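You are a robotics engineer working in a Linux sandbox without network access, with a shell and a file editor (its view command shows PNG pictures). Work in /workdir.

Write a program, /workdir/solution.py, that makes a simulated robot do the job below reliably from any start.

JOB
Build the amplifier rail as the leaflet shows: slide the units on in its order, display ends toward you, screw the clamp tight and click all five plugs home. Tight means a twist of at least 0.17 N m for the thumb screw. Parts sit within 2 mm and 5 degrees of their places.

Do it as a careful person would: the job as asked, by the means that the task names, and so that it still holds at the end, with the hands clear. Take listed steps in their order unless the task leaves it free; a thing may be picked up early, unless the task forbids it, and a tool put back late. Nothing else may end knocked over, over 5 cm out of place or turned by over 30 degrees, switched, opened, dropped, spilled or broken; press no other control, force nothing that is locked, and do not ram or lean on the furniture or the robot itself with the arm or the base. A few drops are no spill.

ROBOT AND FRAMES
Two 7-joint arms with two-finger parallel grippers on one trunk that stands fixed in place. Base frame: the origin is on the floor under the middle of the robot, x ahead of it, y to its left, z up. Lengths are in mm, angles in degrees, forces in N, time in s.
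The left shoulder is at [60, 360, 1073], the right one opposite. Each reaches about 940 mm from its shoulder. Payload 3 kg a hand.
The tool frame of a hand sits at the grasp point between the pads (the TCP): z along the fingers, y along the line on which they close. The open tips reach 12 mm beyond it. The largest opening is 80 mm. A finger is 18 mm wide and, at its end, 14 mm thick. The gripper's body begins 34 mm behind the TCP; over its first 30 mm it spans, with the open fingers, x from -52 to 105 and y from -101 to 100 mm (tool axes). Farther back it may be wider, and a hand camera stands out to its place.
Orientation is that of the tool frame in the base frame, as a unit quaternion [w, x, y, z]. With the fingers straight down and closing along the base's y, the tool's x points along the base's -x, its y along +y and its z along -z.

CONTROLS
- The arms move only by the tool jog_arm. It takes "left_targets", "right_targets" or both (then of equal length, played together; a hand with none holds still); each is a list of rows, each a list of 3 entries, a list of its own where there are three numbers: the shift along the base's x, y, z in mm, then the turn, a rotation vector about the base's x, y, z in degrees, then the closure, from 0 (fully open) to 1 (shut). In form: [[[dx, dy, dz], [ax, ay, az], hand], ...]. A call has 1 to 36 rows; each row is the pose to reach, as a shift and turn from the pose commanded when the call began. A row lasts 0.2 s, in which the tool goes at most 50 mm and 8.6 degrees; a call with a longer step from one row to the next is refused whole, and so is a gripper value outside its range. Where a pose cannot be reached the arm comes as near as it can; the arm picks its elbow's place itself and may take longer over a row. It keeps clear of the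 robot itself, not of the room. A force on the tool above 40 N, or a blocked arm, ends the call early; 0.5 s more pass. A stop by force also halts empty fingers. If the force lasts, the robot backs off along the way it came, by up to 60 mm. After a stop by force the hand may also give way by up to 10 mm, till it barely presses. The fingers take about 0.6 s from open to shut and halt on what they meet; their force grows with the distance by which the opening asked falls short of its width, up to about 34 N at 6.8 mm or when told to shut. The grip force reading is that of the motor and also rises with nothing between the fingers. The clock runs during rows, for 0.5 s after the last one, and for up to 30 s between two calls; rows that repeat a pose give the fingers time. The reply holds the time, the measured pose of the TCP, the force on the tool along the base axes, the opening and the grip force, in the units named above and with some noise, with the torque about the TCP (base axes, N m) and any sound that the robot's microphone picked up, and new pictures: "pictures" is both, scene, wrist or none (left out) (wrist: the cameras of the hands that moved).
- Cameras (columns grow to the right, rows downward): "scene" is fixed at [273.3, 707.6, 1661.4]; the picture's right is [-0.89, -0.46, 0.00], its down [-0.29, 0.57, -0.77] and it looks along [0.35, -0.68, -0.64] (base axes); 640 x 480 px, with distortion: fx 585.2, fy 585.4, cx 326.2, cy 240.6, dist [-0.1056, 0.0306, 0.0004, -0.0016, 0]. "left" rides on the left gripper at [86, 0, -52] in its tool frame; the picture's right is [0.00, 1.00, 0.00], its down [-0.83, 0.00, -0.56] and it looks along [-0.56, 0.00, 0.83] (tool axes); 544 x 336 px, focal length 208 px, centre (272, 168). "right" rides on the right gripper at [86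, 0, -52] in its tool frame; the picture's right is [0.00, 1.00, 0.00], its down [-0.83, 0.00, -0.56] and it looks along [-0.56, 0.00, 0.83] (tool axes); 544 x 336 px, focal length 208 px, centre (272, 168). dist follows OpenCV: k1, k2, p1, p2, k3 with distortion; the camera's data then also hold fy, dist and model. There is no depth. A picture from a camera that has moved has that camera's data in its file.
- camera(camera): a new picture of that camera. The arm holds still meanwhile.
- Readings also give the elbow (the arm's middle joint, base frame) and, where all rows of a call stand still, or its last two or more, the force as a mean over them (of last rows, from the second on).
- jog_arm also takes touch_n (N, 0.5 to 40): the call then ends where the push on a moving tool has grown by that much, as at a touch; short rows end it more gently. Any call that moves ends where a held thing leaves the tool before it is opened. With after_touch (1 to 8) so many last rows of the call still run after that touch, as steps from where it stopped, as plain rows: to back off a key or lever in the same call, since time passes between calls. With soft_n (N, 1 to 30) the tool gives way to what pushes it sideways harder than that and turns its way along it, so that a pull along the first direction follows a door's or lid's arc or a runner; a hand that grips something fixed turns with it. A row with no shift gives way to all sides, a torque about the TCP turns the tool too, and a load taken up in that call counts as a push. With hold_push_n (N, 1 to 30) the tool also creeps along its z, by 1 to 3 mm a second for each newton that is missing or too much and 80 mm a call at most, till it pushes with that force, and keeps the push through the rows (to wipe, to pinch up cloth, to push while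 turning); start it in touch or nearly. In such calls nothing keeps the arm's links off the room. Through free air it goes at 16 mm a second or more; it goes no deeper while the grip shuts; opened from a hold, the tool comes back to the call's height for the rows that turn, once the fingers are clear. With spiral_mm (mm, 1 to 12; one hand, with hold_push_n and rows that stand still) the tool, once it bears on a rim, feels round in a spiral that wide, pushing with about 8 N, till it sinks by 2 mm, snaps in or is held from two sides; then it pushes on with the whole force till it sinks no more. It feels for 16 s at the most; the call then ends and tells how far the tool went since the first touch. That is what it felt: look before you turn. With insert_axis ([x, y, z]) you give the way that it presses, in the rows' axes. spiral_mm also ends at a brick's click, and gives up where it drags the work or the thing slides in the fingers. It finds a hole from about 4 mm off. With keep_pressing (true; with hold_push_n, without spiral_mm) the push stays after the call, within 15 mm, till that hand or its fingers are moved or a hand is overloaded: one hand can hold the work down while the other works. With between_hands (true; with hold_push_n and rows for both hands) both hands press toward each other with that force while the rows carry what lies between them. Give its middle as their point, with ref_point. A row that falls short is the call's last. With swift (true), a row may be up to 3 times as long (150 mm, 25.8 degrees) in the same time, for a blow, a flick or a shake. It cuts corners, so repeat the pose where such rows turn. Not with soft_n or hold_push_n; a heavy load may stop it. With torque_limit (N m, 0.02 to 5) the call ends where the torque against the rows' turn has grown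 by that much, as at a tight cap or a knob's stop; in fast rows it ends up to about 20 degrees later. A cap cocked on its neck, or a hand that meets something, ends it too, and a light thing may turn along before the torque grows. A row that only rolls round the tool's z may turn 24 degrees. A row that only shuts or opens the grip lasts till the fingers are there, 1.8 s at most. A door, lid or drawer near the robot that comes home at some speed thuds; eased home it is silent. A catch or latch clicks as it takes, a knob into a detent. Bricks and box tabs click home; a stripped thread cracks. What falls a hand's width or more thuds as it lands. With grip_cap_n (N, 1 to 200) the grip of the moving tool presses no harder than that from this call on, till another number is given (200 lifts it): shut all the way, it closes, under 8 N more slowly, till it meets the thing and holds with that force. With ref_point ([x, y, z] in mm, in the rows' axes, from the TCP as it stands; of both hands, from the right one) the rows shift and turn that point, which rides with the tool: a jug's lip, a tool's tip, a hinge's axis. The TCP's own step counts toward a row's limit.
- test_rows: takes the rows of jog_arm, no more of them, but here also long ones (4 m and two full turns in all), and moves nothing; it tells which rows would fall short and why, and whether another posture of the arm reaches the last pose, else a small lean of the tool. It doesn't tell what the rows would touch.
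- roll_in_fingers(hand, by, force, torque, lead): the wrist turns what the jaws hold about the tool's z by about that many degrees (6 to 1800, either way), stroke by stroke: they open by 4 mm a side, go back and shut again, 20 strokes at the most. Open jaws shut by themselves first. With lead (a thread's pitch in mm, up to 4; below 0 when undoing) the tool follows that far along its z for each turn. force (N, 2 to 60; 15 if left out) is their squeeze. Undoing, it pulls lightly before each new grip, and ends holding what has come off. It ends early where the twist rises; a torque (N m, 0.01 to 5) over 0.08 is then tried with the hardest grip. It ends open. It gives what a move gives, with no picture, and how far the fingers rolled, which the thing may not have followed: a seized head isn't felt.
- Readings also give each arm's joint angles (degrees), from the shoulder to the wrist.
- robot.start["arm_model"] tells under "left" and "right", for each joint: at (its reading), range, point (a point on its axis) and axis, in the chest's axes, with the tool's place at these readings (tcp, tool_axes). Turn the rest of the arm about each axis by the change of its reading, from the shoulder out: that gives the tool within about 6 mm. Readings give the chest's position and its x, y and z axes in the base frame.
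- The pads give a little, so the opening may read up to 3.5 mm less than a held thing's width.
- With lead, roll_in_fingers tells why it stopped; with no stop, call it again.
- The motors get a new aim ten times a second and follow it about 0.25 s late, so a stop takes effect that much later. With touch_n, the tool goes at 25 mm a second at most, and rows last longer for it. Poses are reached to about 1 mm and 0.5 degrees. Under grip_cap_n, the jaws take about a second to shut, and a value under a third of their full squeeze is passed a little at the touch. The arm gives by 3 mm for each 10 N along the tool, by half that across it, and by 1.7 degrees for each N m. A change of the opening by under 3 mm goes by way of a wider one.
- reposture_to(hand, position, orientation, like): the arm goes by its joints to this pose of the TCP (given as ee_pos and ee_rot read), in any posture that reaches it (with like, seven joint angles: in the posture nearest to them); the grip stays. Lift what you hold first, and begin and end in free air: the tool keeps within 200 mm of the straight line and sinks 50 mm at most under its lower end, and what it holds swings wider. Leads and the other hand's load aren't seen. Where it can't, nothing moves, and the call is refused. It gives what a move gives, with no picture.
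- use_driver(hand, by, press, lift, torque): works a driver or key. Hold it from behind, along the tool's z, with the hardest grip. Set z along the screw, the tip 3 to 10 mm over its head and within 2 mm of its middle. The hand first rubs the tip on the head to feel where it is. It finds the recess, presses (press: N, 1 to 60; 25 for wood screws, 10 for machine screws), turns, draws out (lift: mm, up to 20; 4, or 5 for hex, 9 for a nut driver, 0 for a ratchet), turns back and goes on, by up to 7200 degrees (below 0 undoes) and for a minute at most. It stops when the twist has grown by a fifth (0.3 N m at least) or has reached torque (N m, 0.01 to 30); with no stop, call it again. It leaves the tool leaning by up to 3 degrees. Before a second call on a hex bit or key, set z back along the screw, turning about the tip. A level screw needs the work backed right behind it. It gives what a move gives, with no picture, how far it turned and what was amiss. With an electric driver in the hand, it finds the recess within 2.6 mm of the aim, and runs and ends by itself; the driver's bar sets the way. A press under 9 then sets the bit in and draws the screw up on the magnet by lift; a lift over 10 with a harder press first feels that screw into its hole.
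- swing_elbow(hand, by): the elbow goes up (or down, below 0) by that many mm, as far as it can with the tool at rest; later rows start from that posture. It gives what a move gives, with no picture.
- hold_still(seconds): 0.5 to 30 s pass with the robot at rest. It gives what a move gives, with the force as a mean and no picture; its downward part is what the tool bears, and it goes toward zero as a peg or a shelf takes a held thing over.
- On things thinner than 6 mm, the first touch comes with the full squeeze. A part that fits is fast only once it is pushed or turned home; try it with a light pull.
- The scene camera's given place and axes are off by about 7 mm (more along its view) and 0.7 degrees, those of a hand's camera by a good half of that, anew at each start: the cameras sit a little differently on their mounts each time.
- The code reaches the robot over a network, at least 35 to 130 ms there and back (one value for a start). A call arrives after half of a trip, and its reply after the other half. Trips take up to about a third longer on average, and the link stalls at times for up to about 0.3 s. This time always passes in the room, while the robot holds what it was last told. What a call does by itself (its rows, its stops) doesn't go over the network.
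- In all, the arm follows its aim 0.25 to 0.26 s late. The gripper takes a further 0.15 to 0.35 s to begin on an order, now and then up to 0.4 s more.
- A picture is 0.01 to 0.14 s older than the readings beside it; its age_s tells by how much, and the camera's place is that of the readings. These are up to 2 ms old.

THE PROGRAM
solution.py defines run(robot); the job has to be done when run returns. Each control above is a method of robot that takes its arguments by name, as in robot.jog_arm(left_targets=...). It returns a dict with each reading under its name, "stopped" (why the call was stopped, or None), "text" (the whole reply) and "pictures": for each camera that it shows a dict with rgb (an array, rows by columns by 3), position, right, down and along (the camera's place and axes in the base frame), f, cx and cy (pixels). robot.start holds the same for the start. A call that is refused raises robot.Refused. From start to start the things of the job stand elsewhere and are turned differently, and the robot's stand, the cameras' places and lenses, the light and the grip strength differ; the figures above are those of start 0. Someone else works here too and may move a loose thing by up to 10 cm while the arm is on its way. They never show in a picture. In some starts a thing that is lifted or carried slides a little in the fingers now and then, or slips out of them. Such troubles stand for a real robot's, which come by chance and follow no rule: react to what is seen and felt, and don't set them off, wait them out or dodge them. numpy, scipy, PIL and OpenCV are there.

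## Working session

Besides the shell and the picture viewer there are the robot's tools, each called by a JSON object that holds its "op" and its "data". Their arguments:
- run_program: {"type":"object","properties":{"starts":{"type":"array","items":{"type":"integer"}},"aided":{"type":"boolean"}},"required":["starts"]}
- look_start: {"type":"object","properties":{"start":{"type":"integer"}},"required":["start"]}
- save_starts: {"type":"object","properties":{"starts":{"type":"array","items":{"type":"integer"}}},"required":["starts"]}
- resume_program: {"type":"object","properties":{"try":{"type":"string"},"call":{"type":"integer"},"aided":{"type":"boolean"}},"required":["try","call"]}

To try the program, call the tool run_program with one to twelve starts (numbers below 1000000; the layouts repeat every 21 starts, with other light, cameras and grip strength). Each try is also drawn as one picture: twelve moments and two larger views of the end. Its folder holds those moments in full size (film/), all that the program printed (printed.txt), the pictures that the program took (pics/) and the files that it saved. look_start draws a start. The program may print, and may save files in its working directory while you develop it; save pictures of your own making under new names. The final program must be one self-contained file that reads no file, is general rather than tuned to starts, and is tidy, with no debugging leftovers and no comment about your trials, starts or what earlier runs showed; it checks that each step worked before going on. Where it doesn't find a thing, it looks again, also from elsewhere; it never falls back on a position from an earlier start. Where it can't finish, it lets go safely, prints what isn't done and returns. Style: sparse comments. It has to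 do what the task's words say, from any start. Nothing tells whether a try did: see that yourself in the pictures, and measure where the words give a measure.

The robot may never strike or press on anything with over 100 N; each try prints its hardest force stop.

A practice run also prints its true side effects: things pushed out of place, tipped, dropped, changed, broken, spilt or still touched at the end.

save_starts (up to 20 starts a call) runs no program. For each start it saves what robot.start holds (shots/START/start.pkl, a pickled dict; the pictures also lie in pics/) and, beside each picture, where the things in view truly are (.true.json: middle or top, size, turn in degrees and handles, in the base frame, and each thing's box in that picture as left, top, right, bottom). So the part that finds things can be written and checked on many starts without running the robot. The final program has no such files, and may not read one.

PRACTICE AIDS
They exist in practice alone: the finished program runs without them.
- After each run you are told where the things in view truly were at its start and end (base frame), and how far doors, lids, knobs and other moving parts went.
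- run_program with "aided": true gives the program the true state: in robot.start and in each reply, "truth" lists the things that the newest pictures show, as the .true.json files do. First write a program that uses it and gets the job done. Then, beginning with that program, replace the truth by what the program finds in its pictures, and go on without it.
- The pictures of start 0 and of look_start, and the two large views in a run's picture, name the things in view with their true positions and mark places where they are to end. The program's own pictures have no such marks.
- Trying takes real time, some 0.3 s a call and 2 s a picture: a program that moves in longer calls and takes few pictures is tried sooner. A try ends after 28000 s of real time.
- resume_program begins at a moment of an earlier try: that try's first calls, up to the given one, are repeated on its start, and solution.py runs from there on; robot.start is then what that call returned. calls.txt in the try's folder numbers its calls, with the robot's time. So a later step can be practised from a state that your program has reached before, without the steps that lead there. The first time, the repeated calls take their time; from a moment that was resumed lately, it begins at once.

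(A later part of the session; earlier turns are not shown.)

```bash
cd /workdir; ls; wc -l src/*; cat build.sh; cat src/e_arm.py
```

```text
__pycache__
build.sh
dev
pics
runs
shots
solution.py
src
start0
truthlib.py
v
   62 src/a_base.py
  224 src/b_shapes.py
  151 src/c_fit.py
  349 src/d_find.py
  208 src/e_arm.py
  168 src/f_plan.py
  287 src/g_bench.py
  299 src/h_handle.py
  282 src/i_job.py
 2030 total
#!/bin/bash
# build.sh [extra files...] -> solution.py
cd /workdir; cat src/[a-z]_*.py "$@" > solution.py; python -m py_compile solution.py && wc -l solution.py


# ---------------------------------------------------------------- arms

class Trouble(Exception):
    """A step did not go as planned; the part, if one is given, has to be looked for again."""

    def __init__(self, text, part=None):
        super().__init__(text)
        self.part = part


def pointing(yaw, lean=(0, 0, 0)):
    return turn(lean, 1) @ turn(Z, yaw) @ DOWN


def pad_axes(R):
    """Level along the pads, across them, and up along them."""
    level = unit(np.cross(R[:, 1], Z))
    return np.array([level, R[:, 1], np.cross(level, R[:, 1])]).T


def raised(tool, mm):
    return tool.moved(mm * pad_axes(tool.R)[:, 2])


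class Arm:
    def __init__(self, robot, side):
        self.robot, self.side, self.sign = robot, side, 1 if side == "left" else -1
        self.model, self.chest = robot.start["arm_model"][side], np.array(robot.start["chest position"])
        self.shoulder, self.axes = self.chest + self.model["point"][0], unit(np.array(self.model["axis"]))
        self.mount, self.closure = np.zeros(6), 0.0
        self.load = self.hold = None
        self.clicked = False
        self.take(robot.start)
        self.aim = self.pose
        self.lens = self.pose.inv() * camera_pose(robot.start["pictures"][side])
        self.home = Pose([350, 500, 1000] if side == "left" else [600, -350, 940], DOWN)

    def take(self, reply):
        read = {key[len(self.side) + 1:]: value for key, value in reply.items() if key.startswith(self.side)}
        self.pose = Pose(read["ee_pos"], Rotation.from_quat(np.roll(read["ee_rot"], -1)).as_matrix())
        self.force, self.opening = np.array(read["contact_force"]), read["grip_width"]
        self.joints, self.elbow = np.array(read["joint angles"]), np.array(read["elbow"])
        self.text = reply["text"]
        sounds = "".join(line for line in self.text.splitlines() if "heard" in line)
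        self.clicked |= "snap" in sounds or "click" in sounds
        return reply.get("stopped")

    def call(self, control, **arguments):
        try:
            return self.take(control(**arguments))
        except self.robot.Refused as refusal:
            raise Trouble(f"a move was refused: {refusal}") from None

    def neutral(self, point):
        """The hand's yaw there with the last joint in the middle of its range."""
        return heading(point - self.shoulder) - 45 * self.sign

    def stance(self, pose):
        """The fingers' lean, and their yaw counted within the last joint's range."""
        down = pose.R[:, 2]
        lean = unit(np.cross(-Z, down) + 1e-12) * angle(-Z, down)
        middle = self.neutral(pose.p)
        off = (heading(turn(lean, -1) @ -pose.R[:, 0]) - middle + 180) % 360 - 180
        return lean, middle + off, off

    def wrist(self, pose):
        return pose(88 * unit(pose.local(self.shoulder) * [1, 1, 0]) - 207 * Z)

    def stretch(self, pose):
        return np.linalg.norm(self.wrist(pose) - self.shoulder)

    def reaches(self, pose):
        return pose.R[2, 2] < -0.5 and 250 < self.stretch(pose) < 714 and abs(self.stance(pose)[2]) < 158

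    def chain(self, joints):
        """The tool's pose, the joints' places and how the tool follows each joint."""
        link, places, axes = Pose(self.chest), [], []
        turns = turn(self.axes * (joints - self.model["at"])[:, None], 1)
        for point, axis, R in zip(np.array(self.model["point"]), self.axes, turns):
            places.append(link(point))
            axes.append(link.R @ axis)
            link = link * Pose(point - R @ point, R)
        tool = link * Pose(self.model["tcp"], np.transpose(self.model["tool_axes"]))
        return tool, np.array(places), np.hstack([np.radians(np.cross(axes, tool.p - places)), axes]).T

    def follow(self, joints, pose):
        """The joints after a short step to the pose: the arm takes the smallest change."""
        for _ in range(2):
            tool, _, J = self.chain(joints)
            step = np.r_[pose.p - tool.p, rotvec(pose.R @ tool.R.T)]
            joints = joints + J.T @ np.linalg.solve(J @ J.T + 0.003 * np.eye(6), step)
        return joints

    def within(self, joints):
        low, high = np.transpose(self.model["range"])
        return ((low + 3 < joints) & (joints < high - 3)).all()

    def doubt(self, before, joints):
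        """How far the elbow may stray from its forecast in a step; it does where two joints line up."""
        if joints[1] < 22 and abs(joints[2]) > 45:
            return 30.0
        if abs(joints[5]) < 15 or np.abs(joints - before).max() > 30:
            return 2 + 0.35 * np.linalg.norm(self.chain(joints)[1][3] - self.chain(before)[1][3])
        return 0.0

    def swivel(self, joints, degrees):
        """The joints with the elbow swung in toward the trunk and the tool where it was."""
        tool = self.chain(joints)[0]
        for _ in range(abs(degrees) // 5):
            idle = np.linalg.svd(self.chain(joints)[2])[2][-1]
            joints = self.follow(joints + 5 * idle * np.sign(idle[2] * self.sign * degrees), tool)
        return joints

    def links(self, joints, doubt=0.0):
        """The elbow and the forearm as balls, each with the room that it needs."""
        elbow, wrist = self.chain(joints)[1][3:5]
        return [(Thing("arm", DOT, Pose(elbow + k * (wrist - elbow))), (68 if k else 125) + doubt * (1 - 0.8 * k))
                for k in (0, 0.25, 0.5, 0.75, 1)]

    def pieces(self, pose, opening):
        """The pieces of the hand, each with the room that it needs."""
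        hand = [(Thing("hand", HAND, pose), 2), (Thing("hand", CAMERA, pose * CAMERA_PLACE), 2)]
        wrist = [(Thing("arm", DOT, Pose(p)), 62) for p in (pose(-160 * Z), pose(-220 * Z), self.wrist(pose))]
        return [(finger, 0) for finger in fingers(pose, opening)] + hand + wrist

    def bulk(self, pose):
        """The pieces of the hand as it is, with its load."""
        return self.pieces(pose, self.opening) + ([(self.load.at(pose * self.hold.pose.inv()), 0)] if self.load else [])

    def steps(self, poses, mm=45.0, degrees=8.0, start=None):
        out = [start or self.aim]
        for goal in poses:
            a = out[-1]
            (lean0, yaw0, _), (lean1, yaw1, _) = self.stance(a), self.stance(goal)
            swing = np.hypot(np.linalg.norm(lean1 - lean0), yaw1 - yaw0) * 1.05
            count = int(max(1, np.ceil(np.linalg.norm(goal.p - a.p) / mm), np.ceil(swing / degrees)))
            for k in np.arange(1, count + 1) / count:
                R = pointing(yaw0 + k * (yaw1 - yaw0), lean0 + k * (lean1 - lean0))
                out.append(Pose(a.p + k * (goal.p - a.p), R))
        return out[1:]

    def rows(self, poses):
        rows = [[(p.p - self.aim.p).tolist(), rotvec(p.R @ self.aim.R.T).tolist(), self.closure] for p in poses]
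        return {f"{self.side}_targets": rows}

    def move(self, *poses, mm=45.0, degrees=8.0, rest=0, **options):
        """Goes through the poses; tells why it was stopped, if it was."""
        steps = self.steps(poses, mm, degrees)
        steps += steps[-1:] * rest
        while steps:
            count = 1 + sum(1 for _ in itertools.takewhile(lambda p: p.apart(self.aim)[1] < 160, steps[1:36]))
            stopped = self.call(self.robot.jog_arm, **self.rows(steps[:count]), **options)
            self.aim, steps = steps[count - 1], steps[count:]
            if stopped or "hold_push_n" in options or max(self.pose.apart(self.aim)) > 10:
                self.aim = self.pose
                return stopped or "the arm fell short"
        return None

    def go(self, *poses, **options):
        stopped = self.move(*poses, **options)
        if stopped:
            raise Trouble(stopped.split(";")[0])

    def true(self, pose):
        """The aim that leads to the pose if the arm stays as far off its aim as it is now."""
        return Pose(pose.p + self.aim.p - self.pose.p, pose.R @ self.pose.R.T @ self.aim.R)

    def settle(self, pose):
        self.go(self.true(pose), mm=5, rest=1, touch_n=6)
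        for _ in range(2):
            if self.pose.apart(pose)[0] > 0.4:
                self.go(self.true(pose), rest=1)

    def grip(self, opening):
        self.closure = float(np.clip(1 - opening / 80, 0, 1))
        self.move(self.aim, rest=2)

    def holding(self):
        return bool(self.load) and self.closure == 1 and -4.5 < self.opening - self.hold.width < 1.5

    def load_pose(self):
        return self.pose * self.hold.pose.inv()

    def loaded(self, part, grip, joints):
        """The arm as it would be with the part in its fingers."""
        arm = copy.copy(self)
        arm.aim, arm.joints, arm.opening = part.pose * grip.pose, joints, grip.width
        arm.load, arm.hold = part, grip
        return arm

    def tuck(self, degrees):
        like = self.swivel(self.joints, degrees).tolist()
        turned = np.roll(Rotation.from_matrix(self.aim.R).as_quat(), 1).tolist()
        self.call(self.robot.reposture_to, hand=self.side, position=self.aim.p.tolist(), orientation=turned, like=like)
        self.aim = self.pose

    def roll(self, degrees, torque, lead):
        """Turns a screw's head in strokes; tells whether it reached the torque."""
        self.call(self.robot.roll_in_fingers, hand=self.side, by=float(degrees), force=60, torque=torque, lead=lead)
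        self.aim, self.closure = self.pose, 1 - self.opening / 80
        return "rose to the torque" in self.text

    def look(self):
        picture = self.robot.camera(camera=self.side)["pictures"][self.side]
        self.pose = camera_pose(picture) * self.lens.inv()
        return View(picture, self.mount, self.pose, self.opening)
```

```bash
cd /workdir; cat src/f_plan.py src/g_bench.py
```

```text
# ---------------------------------------------------------------- room and grips

EXTRA_ROOM = {"leaflet": 8, "walls": 12}
MARGINS = (3, 1.5, 0.5)
LEANS = [0] + [side * lean for lean in (15, 22, 30, 35, 40, 45, 50, 55) for side in (-1, 1)]
PAD = grid(np.linspace(-8, 8, 9), [0], np.linspace(-5.5, 11, 9))
HULL = np.vstack([FINGER_TIP.corners * [1, 0, 1], HAND.corners, CAMERA_PLACE(CAMERA.corners)])


def in_the_way(pieces, things, margin, caution=1.0):
    """The first of the things that leaves one of the pieces too little room."""
    middles = np.array([piece.middle for piece, _ in pieces])
    radii, rooms = np.array([(piece.shape.radius, room + margin) for piece, room in pieces]).T
    for thing in things:
        needs = rooms + caution * EXTRA_ROOM.get(thing.name, 0)
        for i in np.flatnonzero(thing.shape.depth(thing.pose.local(middles)) - radii < needs):
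            if gap(pieces[i][0], thing, needs[i] + 1) < needs[i]:
                return thing
    return None


def fits(arm, tool, opening, things, margin):
    """Tells whether the hand can come down and stand there, with that margin to its sides."""
    heights = (0, 12, 25) if abs(tool.R[2, 1]) > 0.05 else (0,)
    stages = [(3, margin)] + [(mm, min(margin, 0.5)) for mm in heights]
    caution = np.clip(0.7 * margin, 0, 1)
    return arm.reaches(tool) and not any(
        in_the_way(arm.pieces(raised(tool, mm), opening), things, room, caution) for mm, room in stages)


def headroom(R, pedestal=0.0):
    """How high over a level surface the tool has to stay when it is turned like this."""
    return (np.where(np.arange(len(HULL)) < 8, 1.3, 4.0 - pedestal) - HULL @ R[2]).max()


class Grip:
    """The tool's pose in a part's frame and the width between the pads. A rough grip may turn the part as it shuts."""

    def __init__(self, pose, width, rough=False):
        self.pose, self.width, self.rough = pose, width, rough

    def opening(self, margin):
        return min(80.0, self.width + 2 * max(margin, 1 + self.rough) + 3)

    def fits(self, arm, pose, things, margin):
        """Tells whether there is room for the open hand, and the pads shut on nothing else."""
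        tool = pose * self.pose
        if not fits(arm, tool, self.opening(margin), things, margin):
            return False
        return not in_the_way([(finger, 0) for finger in fingers(tool, self.width - 1)], things, min(margin, 0.5), 0)


def blocks(part):
    """The blocks of a part that pads can pinch, with the axes to close along."""
    lo, hi = part.shape.lo[0], part.shape.hi[0]
    if part.name == "screw":
        boxes = [((-3, -12, 44), (3, 12, 58), [1]), ((-3, -6, 22), (3, 6, 42), [1])]
    elif "plug" in part.name:
        boxes = [(lo, hi, [0, 1, 2]), (part.shape.lo[1], [*part.shape.hi[1, :2], hi[2]], [2])]
    else:
        boxes = [(lo, hi, [0, 1]), ((lo[0], -6, SLOT), (hi[0], 6, hi[2]), [2]),
                 (lo, (hi[0], -17.5, hi[2]), [2]), ((lo[0], 17.5, 0), hi, [2])]
    return [(np.array(lo), np.array(hi), axes) for lo, hi, axes in boxes]


def grips(part):
    """All ways to pinch the part where it lies, the safest first."""
    out, base = [], part.pose(part.shape.points)[:, 2].min()
    for lo, hi, axes in blocks(part):
        middle, half = part.pose((lo + hi) / 2), (hi - lo) / 2
        centre = part.shape.middle if part.name in SLIDERS else (lo + hi) / 2
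        for axis in axes:
            closing = part.pose.R[:, axis]
            if abs(closing[2]) > 0.65:
                continue
            along = unit(np.cross(closing, Z))
            up = np.cross(along, closing)
            shifts = np.linspace(-1, 1, 9) * (np.abs(along @ part.pose.R) @ half + 7)
            for lean, side in itertools.product(LEANS, (1, -1)):
                down = turn(closing, lean) @ -up
                R = np.array([np.cross(side * closing, down), side * closing, down]).T
                lowest = max(3.0, (base + headroom(R) - middle[2]) / up[2])
                spots = middle + grid(shifts, lowest + np.array([0, 3, 7, 12])) @ [along, up]
                pads = part.pose.local(spots[:, None] + PAD @ R.T)
                touch = ((pads > lo) & (pads < hi)).all(2)
                for spot, pad, on in zip(spots, pads, touch):
                    if on.sum() >= 12:
                        lever = np.linalg.norm(pad[on].mean(0) - centre)
                        cost = 25 / on.sum() + lever / 20 + (lean / 45) ** 2
                        out.append((cost, Grip(part.pose.inv() * Pose(spot, R), 2 * half[axis])))
    return [grip for _, grip in sorted(out, key=lambda pair: pair[0]) if clears(grip, part)]


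def rough_grips(part):
    """Grips on the part's middle from any side, whichever way it is turned."""
    out, points = [], part.pose(part.shape.points) - part.middle
    low, high = points[:, 2].min(), points[:, 2].max()
    turns, back = turn(np.arange(0, 360, 5)[:, None] * Z, 1), part.pose.inv()
    for aside, rise, lean in itertools.product((0, 2.5, -2.5, 5, -5), (0, 8), LEANS[:-2]):
        R = turn(Y, lean) @ DOWN
        height, pad = max(low + headroom(R), high - 20) + rise, PAD @ R.T
        pad = pad[pad[:, 2] + height < high]
        for yaw in turns if len(pad) >= 14 and (lean == 0 or abs(aside) < 4) else ():
            tool = Pose(yaw @ [aside - pad[:, 0].mean(), 0, height], yaw @ R)
            x, y, z = tool.local(points).T
            width = 2 * np.abs(y[(np.abs(x) < 12) & (z < 14)]).max(initial=0)
            if 5 < width < 73 and z.min() > -30:
                cost = width / 12 + abs(aside) / 3 + rise / 10 + (lean / 35) ** 2
                out.append((cost, Grip(back * tool.moved(part.middle), width, True)))
    return [grip for _, grip in sorted(out, key=lambda pair: pair[0])]


def clears(grip, part):
    """Tells whether the part stays out of the hand's body and, where it is wider than the grip, of the fingers."""
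    points = grip.pose.local(part.shape.points)
    between = (np.abs(points[:, 0]) < 11) & (points[:, 2] < 13)
    return points[:, 2].min() > -30 and np.abs(points[between, 1]).max(initial=0) < grip.width / 2 + 0.5


EFFORTS = [(3, grips), (1.5, grips), (1.5, rough_grips), (0.5, grips), (0.5, rough_grips), (0, rough_grips)]


def mounting_grips(name):
    """The grips with which a part can be put in its place."""
    if name == "screw":
        ways = [([-3.4, 0, 51.7], lean) for lean in (-34, -28)]
    elif "plug" in name:
        ways = [([x, 0, 23.3 + abs(lean) / 7], lean) for lean in (0, -10, 10) for x in (-5, 5)]
    elif name == "clamp":
        ways = [([x, 0, 17], lean) for lean in (0, -10, 10) for x in (-5, 5)]
    else:
        ways = [([0 if name == "gateway" else 5, 0, 27], lean) for lean in (0, 10)]
    width = SHAPES[name].size[1]
    return [Grip(Pose(spot, turn(Y, lean) @ pointing(yaw)), width) for spot, lean in ways for yaw in (180, 0)]


def askew(name, R):
    """How far a part is turned out of the rest from which it gets mounted."""
    return angle(R[2], rests(name)[0][2])


class Place:
    """Where a part belongs in the rail's frame, and the straight way by which it gets there."""

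    def __init__(self, name, x, base):
        self.name, self.base = name, base
        if name in SLIDERS:
            self.home, self.out, self.length = np.array([x, 0, SEAT]), X, SET_ON - x
        elif name == "screw":
            self.home, self.out, self.length = np.array([x, 0, 12.6]), Z, 22.4
        else:
            self.home, self.out, self.length = np.array([x, SOCKET, SEAT + 36 - TONGUE]), Z, TONGUE
        self.yaws = range(0, 360, 30) if name == "screw" else (0, 180) if "plug" in name or name == "clamp" else (0,)
        self.released = 6.4 if name == "screw" else 0

    def pose(self, out=0.0, yaw=0.0):
        return Pose(self.home + out * self.out, turn(Z, yaw))

    def __str__(self):
        return f"{self.name} in the {self.base}" if self.base != "rail" else f"{self.name} on the rail"


SEAT, SET_ON, BOARD_TOP = FLANGE - SLOT, 146.0, 26.0
PLACES = ([Place(name, x, "rail") for name, x in SLIDERS.items()] + [Place("screw", BOSS, "clamp")]
          + [Place("white plug", x, name) for name, x in reversed(SLIDERS.items()) if "amplifier" in name]
          + [Place("green plug", SLIDERS["gateway"], "gateway")])


# ---------------------------------------------------------------- the bench

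# Where the hands look from (x, y, yaw): for the rail in the base frame, then for the parts in the rail's frame.
FIRST_LOOKS = [(600, -220, 0), (690, -70, -70), (690, -180, 80), (600, -330, 30), (600, 20, -50)]
TOUR = {
    "right": [(120, 10, 240), (340, -40, 230), (300, -140, 70), (420, -70, 100), (440, 70, 90), (300, 50, 30),
              (60, -120, 60)],
    "left": [(-30, -130, 70), (-120, -20, -10), (-200, -60, -80), (-230, 40, 70), (-200, -130, 100), (-70, -90, 140)],
}
OPEN_AIR = [((-150, -150, 130), (400, 20, 300)), ((0, -150, 130), (300, -60, 300)), ((80, -90, 200), (200, -50, 300))]
SWING = 35


class Bench:
    """What is known about the things on the bench, and the moves that find out more."""

    def __init__(self, robot):
        self.robot, self.left, self.right = robot, Arm(robot, "left"), Arm(robot, "right")
        self.rail, self.room, self.fittings, self.mounted, self.loose = None, [], [], [], []
        self.chance = np.random.default_rng(0)

    @property
    def things(self):
        return self.fittings + self.mounted + self.loose

    def beside(self, part):
        return [thing for thing in self.things if thing is not part]

    def around(self, part=None):
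        return self.beside(part) + self.room

    def missing(self):
        known = self.mounted + self.loose + [arm.load for arm in (self.left, self.right) if arm.load]
        return list((Counter(PARTS) - Counter(thing.name for thing in known)).elements())

    # moving

    @property
    def tall(self):
        return [thing for thing in self.around() if thing.name in ("leaflet", "walls")]

    def postures(self, arm, joints):
        """The joints with the elbow swung in or out by more and more steps, while the arm stays clear."""
        yield 0, joints
        last = {1: joints, -1: joints}
        for count, side in itertools.product((1, 2, 3), (1, -1)):
            if side in last:
                last[side] = arm.swivel(last[side], side * SWING)
                if arm.within(last[side]) and not in_the_way(arm.links(last[side]), self.tall, -15):
                    yield side * count, last[side]
                else:
                    del last[side]

    def swing_for(self, arm, first, steps):
        """How often the elbow has to be swung in for the arm to pass the steps, and the joints after them."""
        things = self.tall + self.room[:1]
        for swing, joints in self.postures(arm, first):
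            doubt = 0
            for pose in steps:
                before, joints = joints, arm.follow(joints, pose)
                doubt = min(250, doubt + arm.doubt(before, joints))
                if not arm.within(joints) or in_the_way(arm.links(joints, doubt), things, 0):
                    break
            else:
                return swing, joints
        return None

    def hand_passes(self, arm, steps, caution):
        tall = self.tall
        return not any(arm.stretch(pose) > 716 or in_the_way(arm.bulk(pose), tall, 0, caution) for pose in steps)

    def route(self, arm, goal, onward=()):
        """A way up over everything and across that keeps off the leaflet and the walls, and the joints at its end."""
        tops = [thing.pose(thing.shape.corners)[:, 2].max() for thing in self.things if thing.name != "leaflet"]
        hull = np.vstack([HULL, arm.hold.pose.local(arm.load.shape.corners)]) if arm.load else HULL
        hang = max(-(hull @ pose.R[2]).min() for pose in arm.steps([goal], 1000, 15) + [arm.aim])
        height = max(tops + [TABLE + 80]) + (25 if arm.load else 12) + hang
        up, over = (Pose([*pose.p[:2], max(height, pose.p[2])], pose.R) for pose in (arm.aim, goal))
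        down = arm.steps([goal, *onward], 40, 10, over)
        if not self.hand_passes(arm, down, 0):
            return None
        first, ways = functools.reduce(arm.follow, arm.steps([up]), arm.joints), [[up, over]]
        for lo, hi in OPEN_AIR if self.rail else ():
            inner = [Pose(self.rail.pose(np.clip(self.rail.pose.local(end.p), lo, hi)), end.R) for end in (up, over)]
            ways.append([up, *inner, over])
        for way in ways:
            legs, passage = [arm.steps([end], 40, 10, start) for start, end in zip(way, way[1:])], (0, first)
            if self.hand_passes(arm, sum(legs, []), 0.6):
                for leg in legs + [down]:
                    passage = passage and self.swing_for(arm, passage[1], leg)
                if passage:
                    return way, passage[1]
        return None

    def low_way(self, arm, way, end, onward):
        """The way let down to a little over the things, so that the load has not far to fall; None if the arm minds."""
        steps, things, heights = arm.steps(way, 25, 8, way[0]), self.around(), []
        for pose in steps:
            falls = itertools.takewhile(lambda mm: not in_the_way(arm.bulk(pose.moved(-mm * Z)), things, 26),
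                                        range(7, 99, 7))
            heights.append(pose.p[2] - max(falls, default=0))
        heights[0], heights[-1] = max(heights[0], arm.aim.p[2]), max(heights[-1], end.p[2])
        apart = np.abs(np.arange(len(steps)) - np.arange(len(steps))[:, None])
        heights = (heights - 10 * np.maximum(apart - 1, 0)).max(1)
        low = [Pose([*pose.p[:2], height], pose.R) for pose, height in zip(steps, heights)]
        passage = self.hand_passes(arm, low, 0) and self.swing_for(arm, arm.joints, arm.steps(low + onward, 40, 10))
        return low if passage and passage[0] == 0 else None

    def prepare(self, arm, leg):
        """Swings the elbow to where the next leg of the way needs it."""
        passage = self.swing_for(arm, arm.joints, arm.steps(leg, 40, 10))
        if not passage:
            raise Trouble("no free way for the elbow")
        if passage[0]:
            arm.go(arm.aim.moved(15 * Z))
        for _ in range(abs(passage[0])):
            arm.tuck(SWING * np.sign(passage[0]))

    def travel(self, arm, goal, short=0.0, onward=(), opening=None):
        """Goes to the goal, or stays that much above it."""
        other = self.left if arm is self.right else self.right
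        if goal is not arm.home and other.aim.apart(other.home)[0] > 40:
            self.travel(other, other.home)
        route = self.route(arm, goal, onward)
        if not route:
            raise Trouble("no free way for the arm")
        (up, *across), pace, end = route[0], 30 if arm.load else 45, goal.moved(short * Z)
        low = arm.load and self.low_way(arm, route[0], end, [goal, *onward])
        if low:
            arm.go(*low, mm=pace, rest=1)
            across = []
        elif max(up.apart(arm.aim)) > 1:
            arm.go(up, mm=pace)
        arm.closure = 1 - opening / 80 if opening else arm.closure
        for pose in across:
            if max(pose.apart(arm.aim)) > 1:
                self.prepare(arm, [pose])
                arm.go(pose, mm=pace, rest=1)
        self.prepare(arm, [goal, *onward])
        among, drop = end.p[2] < TABLE + 140, arm.aim.p[2] - end.p[2]
        if among and drop > 70:
            arm.go(end.moved(50 * Z), mm=pace, rest=1)
        if among:
            arm.go(end, mm=5, rest=1, touch_n=8)
        elif abs(drop) > 1 or opening and arm.opening < opening - 3:
            arm.go(end, mm=pace, rest=2)

    # looking

    def look(self, arm):
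        view = arm.look()
        bare = grid(np.arange(-310, 590, 8), np.arange(-210, 200, 8), [0.2])
        bare = self.rail.pose(bare) if self.rail else grid(np.arange(560, 850, 8), np.arange(-500, 200, 8), [TABLE])
        bare = bare[view.shows(bare)]
        bare = bare[view.shows(bare, self.things)]
        if len(bare) >= 20:
            paint(view, view.project(bare))
        if self.rail:
            ground = self.rail.pose.local(view.ground())
            view.on_bench = ((ground > BENCH.lo + 6) & (ground < BENCH.hi - 6))[..., :2].all(2)
        return view

    def look_from(self, arm, pose, jitter=0.0):
        *shift, yaw = self.chance.uniform(-jitter, jitter, 4)
        pose = Pose(pose.p + shift, turn(Z, yaw) @ pose.R)
        while arm.stretch(pose) > 700:
            pose = pose.moved(10 * unit((arm.shoulder - pose.p) * [1, 1, 0]))
        if not self.route(arm, pose):
            return []
        self.travel(arm, pose, opening=80)
        return [self.look(arm)]

    def tour(self, arm, jitter=0.0):
        poses = [self.rail.pose * Pose([x, y, 160], pointing(yaw)) for x, y, yaw in TOUR[arm.side]]
        return [view for pose in poses for view in self.look_from(arm, pose, jitter)]

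    def views_of(self, target, count=3, height=150):
        """Pictures of a spot from different sides."""
        arm = self.right if self.rail.pose.local(target)[0] > -110 else self.left
        options, yaws, views = [], [], []
        for yaw in np.arange(0, 360, 30) + self.chance.uniform(0, 30):
            for back in range(0, 300, 25):
                inward = unit((arm.shoulder - target) * [1, 1, 0] + 400 * arm.sign * -Y)
                pose = Pose(np.r_[target[:2], TABLE + height] + back * inward, pointing(yaw))
                x, y, z = (pose * arm.lens).local(target)
                if abs(x) < 0.9 * z and -0.55 * z < y < 0.4 * z and fits(arm, pose, 80, self.around(), 10):
                    options.append((back, arm.stance(pose)[1], pose))
                    break

        def drawback(option):
            back, yaw, _ = option
            sameness = sum(max(0, 80 - abs(yaw - used)) for used in yaws)
            return back + 3 * sameness + 0.2 * abs(yaw - arm.stance(arm.aim)[1])

        while options and len(views) < count:
            _, yaw, pose = options.pop(np.argmin([drawback(option) for option in options]))
            views += self.look_from(arm, pose)
            yaws.append(yaw)
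        return views

    # finding

    def find_rail(self, jitter):
        self.rail, self.right.mount[:] = None, 0
        self.travel(self.left, self.left.home)
        poses = [Pose([x, y, TABLE + 165], pointing(yaw)) for x, y, yaw in FIRST_LOOKS[:5 if jitter else 3]]
        views = [view for pose in poses for view in self.look_from(self.right, pose, jitter)]
        for spot in spots_for("rail", views, ((560, 950), (-500, 200)), [])[:5]:
            rail = search_at("rail", spot, views, [])
            if rail and calibrate(rail, views) > CLEAR:
                self.rail, self.fittings = rail, [rail]
                self.right.home = rail.pose * Pose([350, -90, 190], pointing(90))
                self.room = [Thing("bench", BENCH, rail.pose), Thing("walls", WALLS, rail.pose)]
                return views
            self.right.mount[:] = 0
        raise Trouble("the rail was not found")

    def survey(self, jitter):
        views = self.find_rail(jitter) + self.tour(self.right, jitter)
        fit([self.rail], views, reaches=(3, 2, 2, 1.5, 1.5, 1, 1), mounts=[self.right.mount])
        more = self.tour(self.left, jitter)
        with_rail = [view for view in more if view.inside(view.project(self.rail.middle))]
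        if len(with_rail) < 2 or calibrate(self.rail.at(self.rail.pose), with_rail) < PLAUSIBLE:
            raise Trouble("the left camera does not show the rail")
        views += more
        self.fittings.append(find_leaflet(self.rail, views))
        board = find("board", views, self.area(), self.fittings)
        if not board or self.fittings[-1].support < 0.25:
            raise Trouble("the leaflet or the plug board was not found")
        self.fittings.append(board)
        self.take_stock(views, self.area())
        if self.missing():
            self.look_all_over(15)

    def area(self, middle=None, radius=150):
        corners = self.rail.pose(grid([BENCH.lo[0, 0], BENCH.hi[0, 0]], [BENCH.lo[0, 1], 230], [0]))
        lo, hi = corners.min(0) + 10, corners.max(0) - 10
        if middle is not None:
            lo, hi = np.maximum(lo, middle - radius), np.minimum(hi, middle + radius)
        return np.c_[lo, hi][:2]

    def follow_board(self, views):
        board = self.fittings[-1]
        near, seen = best_views(board.middle, views, []), board.at(board.pose)
        if len(near) > 1:
            fit([seen], near, self.beside(board), (3, 2, 1.5))
            if rate(seen, near) < CERTAIN:
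                rival = search_at("board", board.middle, near, self.fittings[:-1])
                seen = rival if rival and rival.quality > seen.quality else seen
            if seen.quality > CLEAR:
                board.pose = seen.pose

    def take_stock(self, views, area):
        """Forgets the loose parts that the pictures do not bear out, and looks for the missing ones."""
        self.follow_board(views)
        doubted = []
        for part in self.loose[:]:
            others = self.beside(part)
            near = best_views(part.middle, views, others)
            if len(near) > 1 and (np.abs(part.middle[:2] - area.mean(1)) < np.ptp(area, axis=1) / 2).all():
                again = part.at(part.pose)
                fit([again], near, others, (3, 2, 1.5))
                if rate(again, near) < 0.9:
                    self.loose.remove(part)
                    doubted += [again] * int(again.quality > 0.6)
        for name in self.missing():
            found = [part for part in doubted if part.name == name and possible(part, self.things)]
            found += filter(None, [find(name, views, area, self.things)])
            if found:
                self.loose.append(max(found, key=lambda part: part.quality))

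    def locate(self, part):
        """Looks anew for a part around where it was last known; gives the pictures."""
        self.loose = [other for other in self.loose if other is not part]
        views = self.views_of(part.middle)
        self.take_stock(views, self.area(part.middle))
        return views

    def look_all_over(self, jitter):
        self.take_stock(self.tour(self.right, jitter) + self.tour(self.left, jitter), self.area())

    def look_for(self, name):
        for jitter in (10, 25):
            if name in self.missing():
                self.look_all_over(jitter)
```

```bash
cd /workdir; cat src/h_handle.py
```

```text
# ---------------------------------------------------------------- handling loose parts

HOVER, PATIENCE = 45, 15
TOPPLING = turn(Y, 135)  # a screw that stood on its head falls over from here


class Handler(Bench):
    """Plans how to take parts, and moves them to where they can be taken for mounting."""

    def __init__(self, robot):
        super().__init__(robot)
        self.todo = list(PLACES)

    @property
    def lane(self):
        return Thing("lane", LANE, self.rail.pose)

    def seat(self, place, out=0.0, yaw=0.0):
        return self.rail.pose * place.pose(out, yaw)

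    def assembly(self, places):
        return [Thing(place.name, SHAPES[place.name], self.seat(place)) for place in places]

    # planning

    @functools.cache
    def ways_in(self, place):
        """The grips and yaws that leave the right hand room all along the way into the place."""
        arm, things = self.right, self.fittings + self.room + self.assembly(PLACES[:PLACES.index(place)])

        def passes(grip, yaw, margin):
            ends = [self.seat(place, out, yaw) for out in (place.released, place.length)]
            return all(grip.fits(arm, end, things, margin) and arm.stretch(end * grip.pose) < 702 for end in ends)

        def twist(way):
            grip, yaw = way
            return abs(arm.stance(self.seat(place, 0, yaw) * grip.pose)[2])

        for margin in (2.5, 1):
            options = [[(grip, yaw) for yaw in place.yaws if passes(grip, yaw, margin)]
                       for grip in mounting_grips(place.name)]
            if any(options):
                return sorted((min(ways, key=twist) for ways in options if ways), key=lambda way: twist(way) > 100)
        return []

    def lifted(self, arm, part, grip):
        """The arm as it would be after taking the part; None if it cannot get there."""
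        tool = part.pose * grip.pose
        route = self.route(arm, raised(tool, HOVER), [tool])
        return route and arm.loaded(part, grip, route[1])

    def mounting(self, part, things, margin):
        """The grips and yaws with which the part can go from where it lies into its place."""
        place = next(place for place in self.todo if place.name == part.name)
        for grip, yaw in self.ways_in(place):
            loaded = grip.fits(self.right, part.pose, things, margin) and self.lifted(self.right, part, grip)
            if loaded and self.route(loaded, *self.way_in(place, yaw, grip)):
                yield grip, yaw

    def way_in(self, place, yaw, grip):
        mouth, end = (self.seat(place, out, yaw) * grip.pose for out in (place.length, place.released))
        return mouth, [end]

    def holds(self, part, ways, things, margin):
        """Gives a function that lists the arms and grips that can take the part and set it down in a rest."""
        things = sorted(things, key=lambda thing: 50 if thing.name == "bench" else gap(part, thing, 150))

        @functools.cache
        def room_for(arm, grip):
            return grip.fits(arm, part.pose, things, margin)

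        lifted = functools.cache(lambda arm, grip: self.lifted(arm, part, grip))

        def for_rest(rest, pedestal):
            tried, middle = set(), drop(part.shape, rest) - rest[2] @ part.shape.middle
            for grip in ways:
                R = rest @ grip.pose.R
                if R[2, 2] > -0.55 or abs(R[2, 1]) > 0.35 or grip.rough and rest[2] @ part.pose.R[2] < 0.7:
                    continue
                if middle + rest[2] @ grip.pose.p < headroom(R, pedestal - margin) - 0.01:
                    continue
                for arm in (self.right, self.left):
                    kind = (arm, *np.round(R.ravel(), 1))
                    if kind not in tried and room_for(arm, grip):
                        tried.add(kind)
                        if lifted(arm, grip):
                            yield arm, grip, lifted(arm, grip)

        return for_rest

    def spots(self, part, pedestal):
        """Where a part can be set down: on the plug board, or at the roomiest spots of the bench."""
        if pedestal:
            return self.fittings[-1].pose([[x, 0, pedestal] for x in (0, -30, 30)])
        points, out = self.rail.pose(grid(np.arange(-240, 451, 15), np.arange(-150, 150, 15), [0])), []
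        things = [thing for thing in self.around(part) + [self.lane] if thing.name != "bench"]
        room = np.min([thing.shape.depth(thing.pose.local(points + 12 * Z)) for thing in things], 0)
        far = np.maximum(np.linalg.norm((points - self.right.shoulder)[:, :2], axis=1) - 720, 0)
        for i in np.argsort(0.04 * np.linalg.norm(points - part.middle, axis=1) + 0.3 * far - np.minimum(room, 80)):
            if len(out) < 16 and all(np.linalg.norm(points[i] - spot) > 50 for spot in out):
                out.append(points[i])
        return out

    def landings(self, arm, part, grip, rest, spots, margin):
        """The part as it would lie where the hand can set it down in that rest."""
        things = self.around(part)
        for spot in spots:
            near = [thing for thing in things + [self.lane] if thing.shape.depth(thing.pose.local([spot]))[0] > 0.5]
            turns = [turn(Z, yaw) @ rest for yaw in range(0, 360, 20)]
            poses = [Pose(spot + drop(part.shape, R) * Z - R @ part.shape.middle, R) for R in turns]
            for pose in sorted(poses, key=lambda pose: abs(arm.stance(pose * grip.pose)[2])):
                moved = Thing(part.name, part.shape, pose)
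                if grip.fits(arm, pose, things, margin) and not in_the_way([(moved, 12)], near, 0):
                    yield moved

    def plan_shift(self, part, margin, ways):
        """An arm, a grip and a new pose from which the part is ready for mounting, or nearer to being so."""
        things, now = self.around(part), askew(part.name, part.pose.R)
        screw = part.name == "screw"
        ranked = sorted(rests(part.name) + [TOPPLING] * (screw and now > 80), key=lambda rest: askew(part.name, rest))
        spots = {pedestal: self.spots(part, pedestal) for pedestal in ((0,) if screw else (0, BOARD_TOP))}
        later, holds = things + [self.lane], self.holds(part, ways, things, margin)

        def ready(moved):
            return any(self.mounting(moved, later, MARGINS[0]))

        def turnable(moved):
            better = [rest for rest in ranked if askew(part.name, rest) < now - 30]
            then = self.holds(moved, grips(moved) if better else [], things, MARGINS[0])
            return not better or any(any(then(rest, max(spots))) for rest in better)

        for low, high, good in ((-1, 1, ready), (-1, now - 30, bool), (now - 30, now + 30, turnable)):
            deadline = time.process_time() + PATIENCE
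            for rest, pedestal in itertools.product(ranked, spots):
                if not low < askew(part.name, rest) < high or pedestal and askew(part.name, rest) > now - 30:
                    continue
                for arm, grip, loaded in itertools.islice(holds(rest, pedestal), 8):
                    landings = itertools.islice(self.landings(arm, part, grip, rest, spots[pedestal], margin), 60)
                    landings = itertools.takewhile(lambda _: time.process_time() < deadline, landings)
                    for moved in itertools.islice(filter(good, landings), 5):
                        if self.route(loaded, moved.pose * grip.pose):
                            return arm, grip, moved.pose
        return None

    # taking and setting down

    def hover(self, arm, part, grip, margin):
        """Opens the hand over the part and looks whether it still lies there."""
        tool = part.pose * grip.pose
        self.travel(arm, raised(tool, HOVER), onward=[tool], opening=grip.opening(margin))
        view = self.look(arm)
        seen = Thing(part.name, part.shape, part.pose, FLAT if part.slack is FLAT else slack([2, 2, 0.6], 2))
        fit([seen], [view], self.beside(part), (4, 3, 2, 2, 1.5, 1.5))
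        if rate(seen, [view]) > 0.6 and seen.pose.apart(part.pose)[0] < 5:
            part.pose = seen.pose
        elif not part.trusted:
            raise Trouble(f"the {part.name} is not where it was", part)
        part.trusted = False
        return seen, view

    def grasp(self, arm, part, grip):
        tool = part.pose * grip.pose
        arm.go(raised(tool, 28), mm=5, rest=1, touch_n=6)
        arm.settle(raised(tool, 24))
        if arm.move(arm.true(tool), mm=3, rest=1, touch_n=4) and arm.pose.apart(tool)[0] > 2:
            arm.move(raised(arm.aim, 30), mm=5)
            raise Trouble(f"the fingers met something by the {part.name}", part)
        arm.grip(0)
        width = np.clip(arm.opening + 1, 9, grip.width + 2) if grip.rough else grip.width
        arm.load, arm.hold = part, Grip(grip.pose * Pose(tool.local(arm.pose.p) * [1, 0, 1]), width, grip.rough)
        self.loose.remove(part)
        for other in self.loose:
            other.stuck &= gap(other, part, 150) == 150
        if not arm.holding():
            raise Trouble(f"the {part.name} is not between the fingers")

    def pick(self, arm, part, grip, margin):
        seen, view = self.hover(arm, part, grip, margin)
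        others, matters = self.beside(part), part.slack is FLAT and not grip.rough
        if matters and part.doubts < 2 and best_twin(seen, [view], others, 0.06) is not seen:
            views = [view] + self.views_of(part.middle, 2)
            fit([seen], views, others)
            rate(seen, views)
            part.pose, part.doubts = best_twin(seen, views, others).pose, part.doubts + 1
            raise Trouble(f"the {part.name} may lie the other way round")
        self.grasp(arm, part, grip)
        arm.go(arm.aim.moved(15 * Z), mm=4, touch_n=10)

    def check_hold(self, arm):
        view, part = self.look(arm), arm.load
        if not arm.holding():
            raise Trouble(f"the {part.name} has left the fingers")
        found = find_held(part.at(arm.load_pose()), arm.pose, view, self.things)
        if found.support < 0.25:
            raise Trouble(f"the {part.name} does not sit right in the fingers")
        part.pose, part.support, arm.hold.pose = found.pose, found.support, found.pose.inv() * arm.pose
        return view

    def let_go(self, arm):
        part, part.pose = arm.load, arm.load_pose()
        arm.grip(arm.hold.opening(MARGINS[1]))
        arm.load = None
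        arm.move(raised(arm.aim, 45), mm=8, rest=1)
        return part

    def put_down(self, arm, pose):
        self.travel(arm, pose * arm.hold.pose, 28)
        if not arm.hold.rough:
            self.check_hold(arm)
        if not arm.hold.fits(arm, pose, self.around(), -1.5):
            raise Trouble(f"the {arm.load.name} has turned in the fingers")
        self.lower(arm, pose)

    def lower(self, arm, pose):
        """Sets the held part down by touch."""
        tool = pose * arm.hold.pose
        if not arm.move(arm.true(tool.moved(20 * Z)), arm.true(tool.moved(6 * Z)), mm=3, rest=1, touch_n=3):
            arm.move(arm.true(tool.moved(-12 * Z)), mm=1, touch_n=2)
        part = self.let_go(arm)
        self.loose.append(Thing(part.name, part.shape, Pose([*part.pose.p[:2], pose.p[2]], pose.R)))
        if arm.hold.rough:
            self.locate(self.loose[-1])
            self.look_for(part.name)

    def put_away(self, arm):
        """Sets the held part down at a free spot, as upright as the grip allows."""
        part, grip = arm.load, arm.hold
        level = [rest for rest in rests(part.name) if (rest @ grip.pose.R)[2, 2] < -0.5]
        for rest, height in itertools.product(sorted(level, key=lambda rest: askew(part.name, rest)), (0, 4, 10)):
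            spots = [spot + height * Z for spot in self.spots(part, 0)]
            for moved in itertools.islice(self.landings(arm, part, grip, rest, spots, MARGINS[-1]), 30):
                if self.route(arm, moved.pose * grip.pose):
                    self.travel(arm, moved.pose * grip.pose, 35)
                    return self.lower(arm, moved.pose.moved(-height * Z))
        raise Trouble(f"there is no room to put the {part.name} down")

    def shift(self, part, efforts=EFFORTS):
        """Moves the part to a better spot, if there is a way to."""
        for margin, ways in [] if part.stuck else efforts:
            plan = self.plan_shift(part, margin, ways(part))
            if plan:
                arm, grip, pose = plan
                self.pick(arm, part, grip, margin)
                self.put_down(arm, pose)
                return True
        part.stuck |= efforts[-1] == EFFORTS[-1]
        return False

    def blockers(self, part):
        """The loose parts without which a hand could take this one."""
        fixed, found = self.fittings + self.mounted + self.room, Counter()
        others = [other for other in self.loose if other is not part and gap(other, part, 150) < 150]
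        for grip, arm in itertools.product(grips(part) if others else (), (self.left, self.right)):
            if grip.fits(arm, part.pose, fixed, MARGINS[1]):
                found[in_the_way(arm.pieces(part.pose * grip.pose, grip.opening(MARGINS[1])), others, MARGINS[1])] += 1
        return [other for other, _ in found.most_common() if other]

    def free(self, part):
        return self.shift(part) or any(self.shift(other) for other in self.blockers(part))

    def clear_lane(self):
        """Moves away the parts that would be in the way of the assembly or hemmed in by it."""
        due, built = self.todo[0], self.assembly(self.todo)

        def hinders(part):
            room = gap(part, self.lane, 110)
            at_risk = due.name in SLIDERS and part.name not in SLIDERS and room < 110
            return room < 3 or at_risk and not any(self.mounting(part, self.around(part) + built, MARGINS[0]))

        for _ in range(2):
            for part in sorted(self.loose, key=lambda part: gap(part, self.lane, 110)):
                if part in self.loose and not part.stuck and [part] != self.candidates(due)[:1] and hinders(part):
                    self.free(part)

    def candidates(self, place):
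        parts = [part for part in self.loose if part.name == place.name]
        return sorted(parts, key=lambda part: (part.stuck, gap(part, self.lane, 500)))

    def fetch(self, place):
        """Gets a part for the place into the right hand, and tells with which yaw it is to go in."""
        for _ in range(8):
            if not self.candidates(place):
                self.look_for(place.name)
            self.clear_lane()
            if not self.candidates(place):
                raise Trouble(f"no {place.name} was found")
            part = self.candidates(place)[0]
            for margin, ways in EFFORTS:
                for grip, yaw in self.mounting(part, self.around(part), margin):
                    self.pick(self.right, part, grip, margin)
                    return yaw
                if self.shift(part, [(margin, ways)]):
                    break
            else:
                if not self.free(part) and all(other.stuck for other in self.candidates(place)):
                    raise Trouble(f"the {part.name} cannot be gripped where it lies", part)
        raise Trouble(f"the {place.name} could not be made ready")
```

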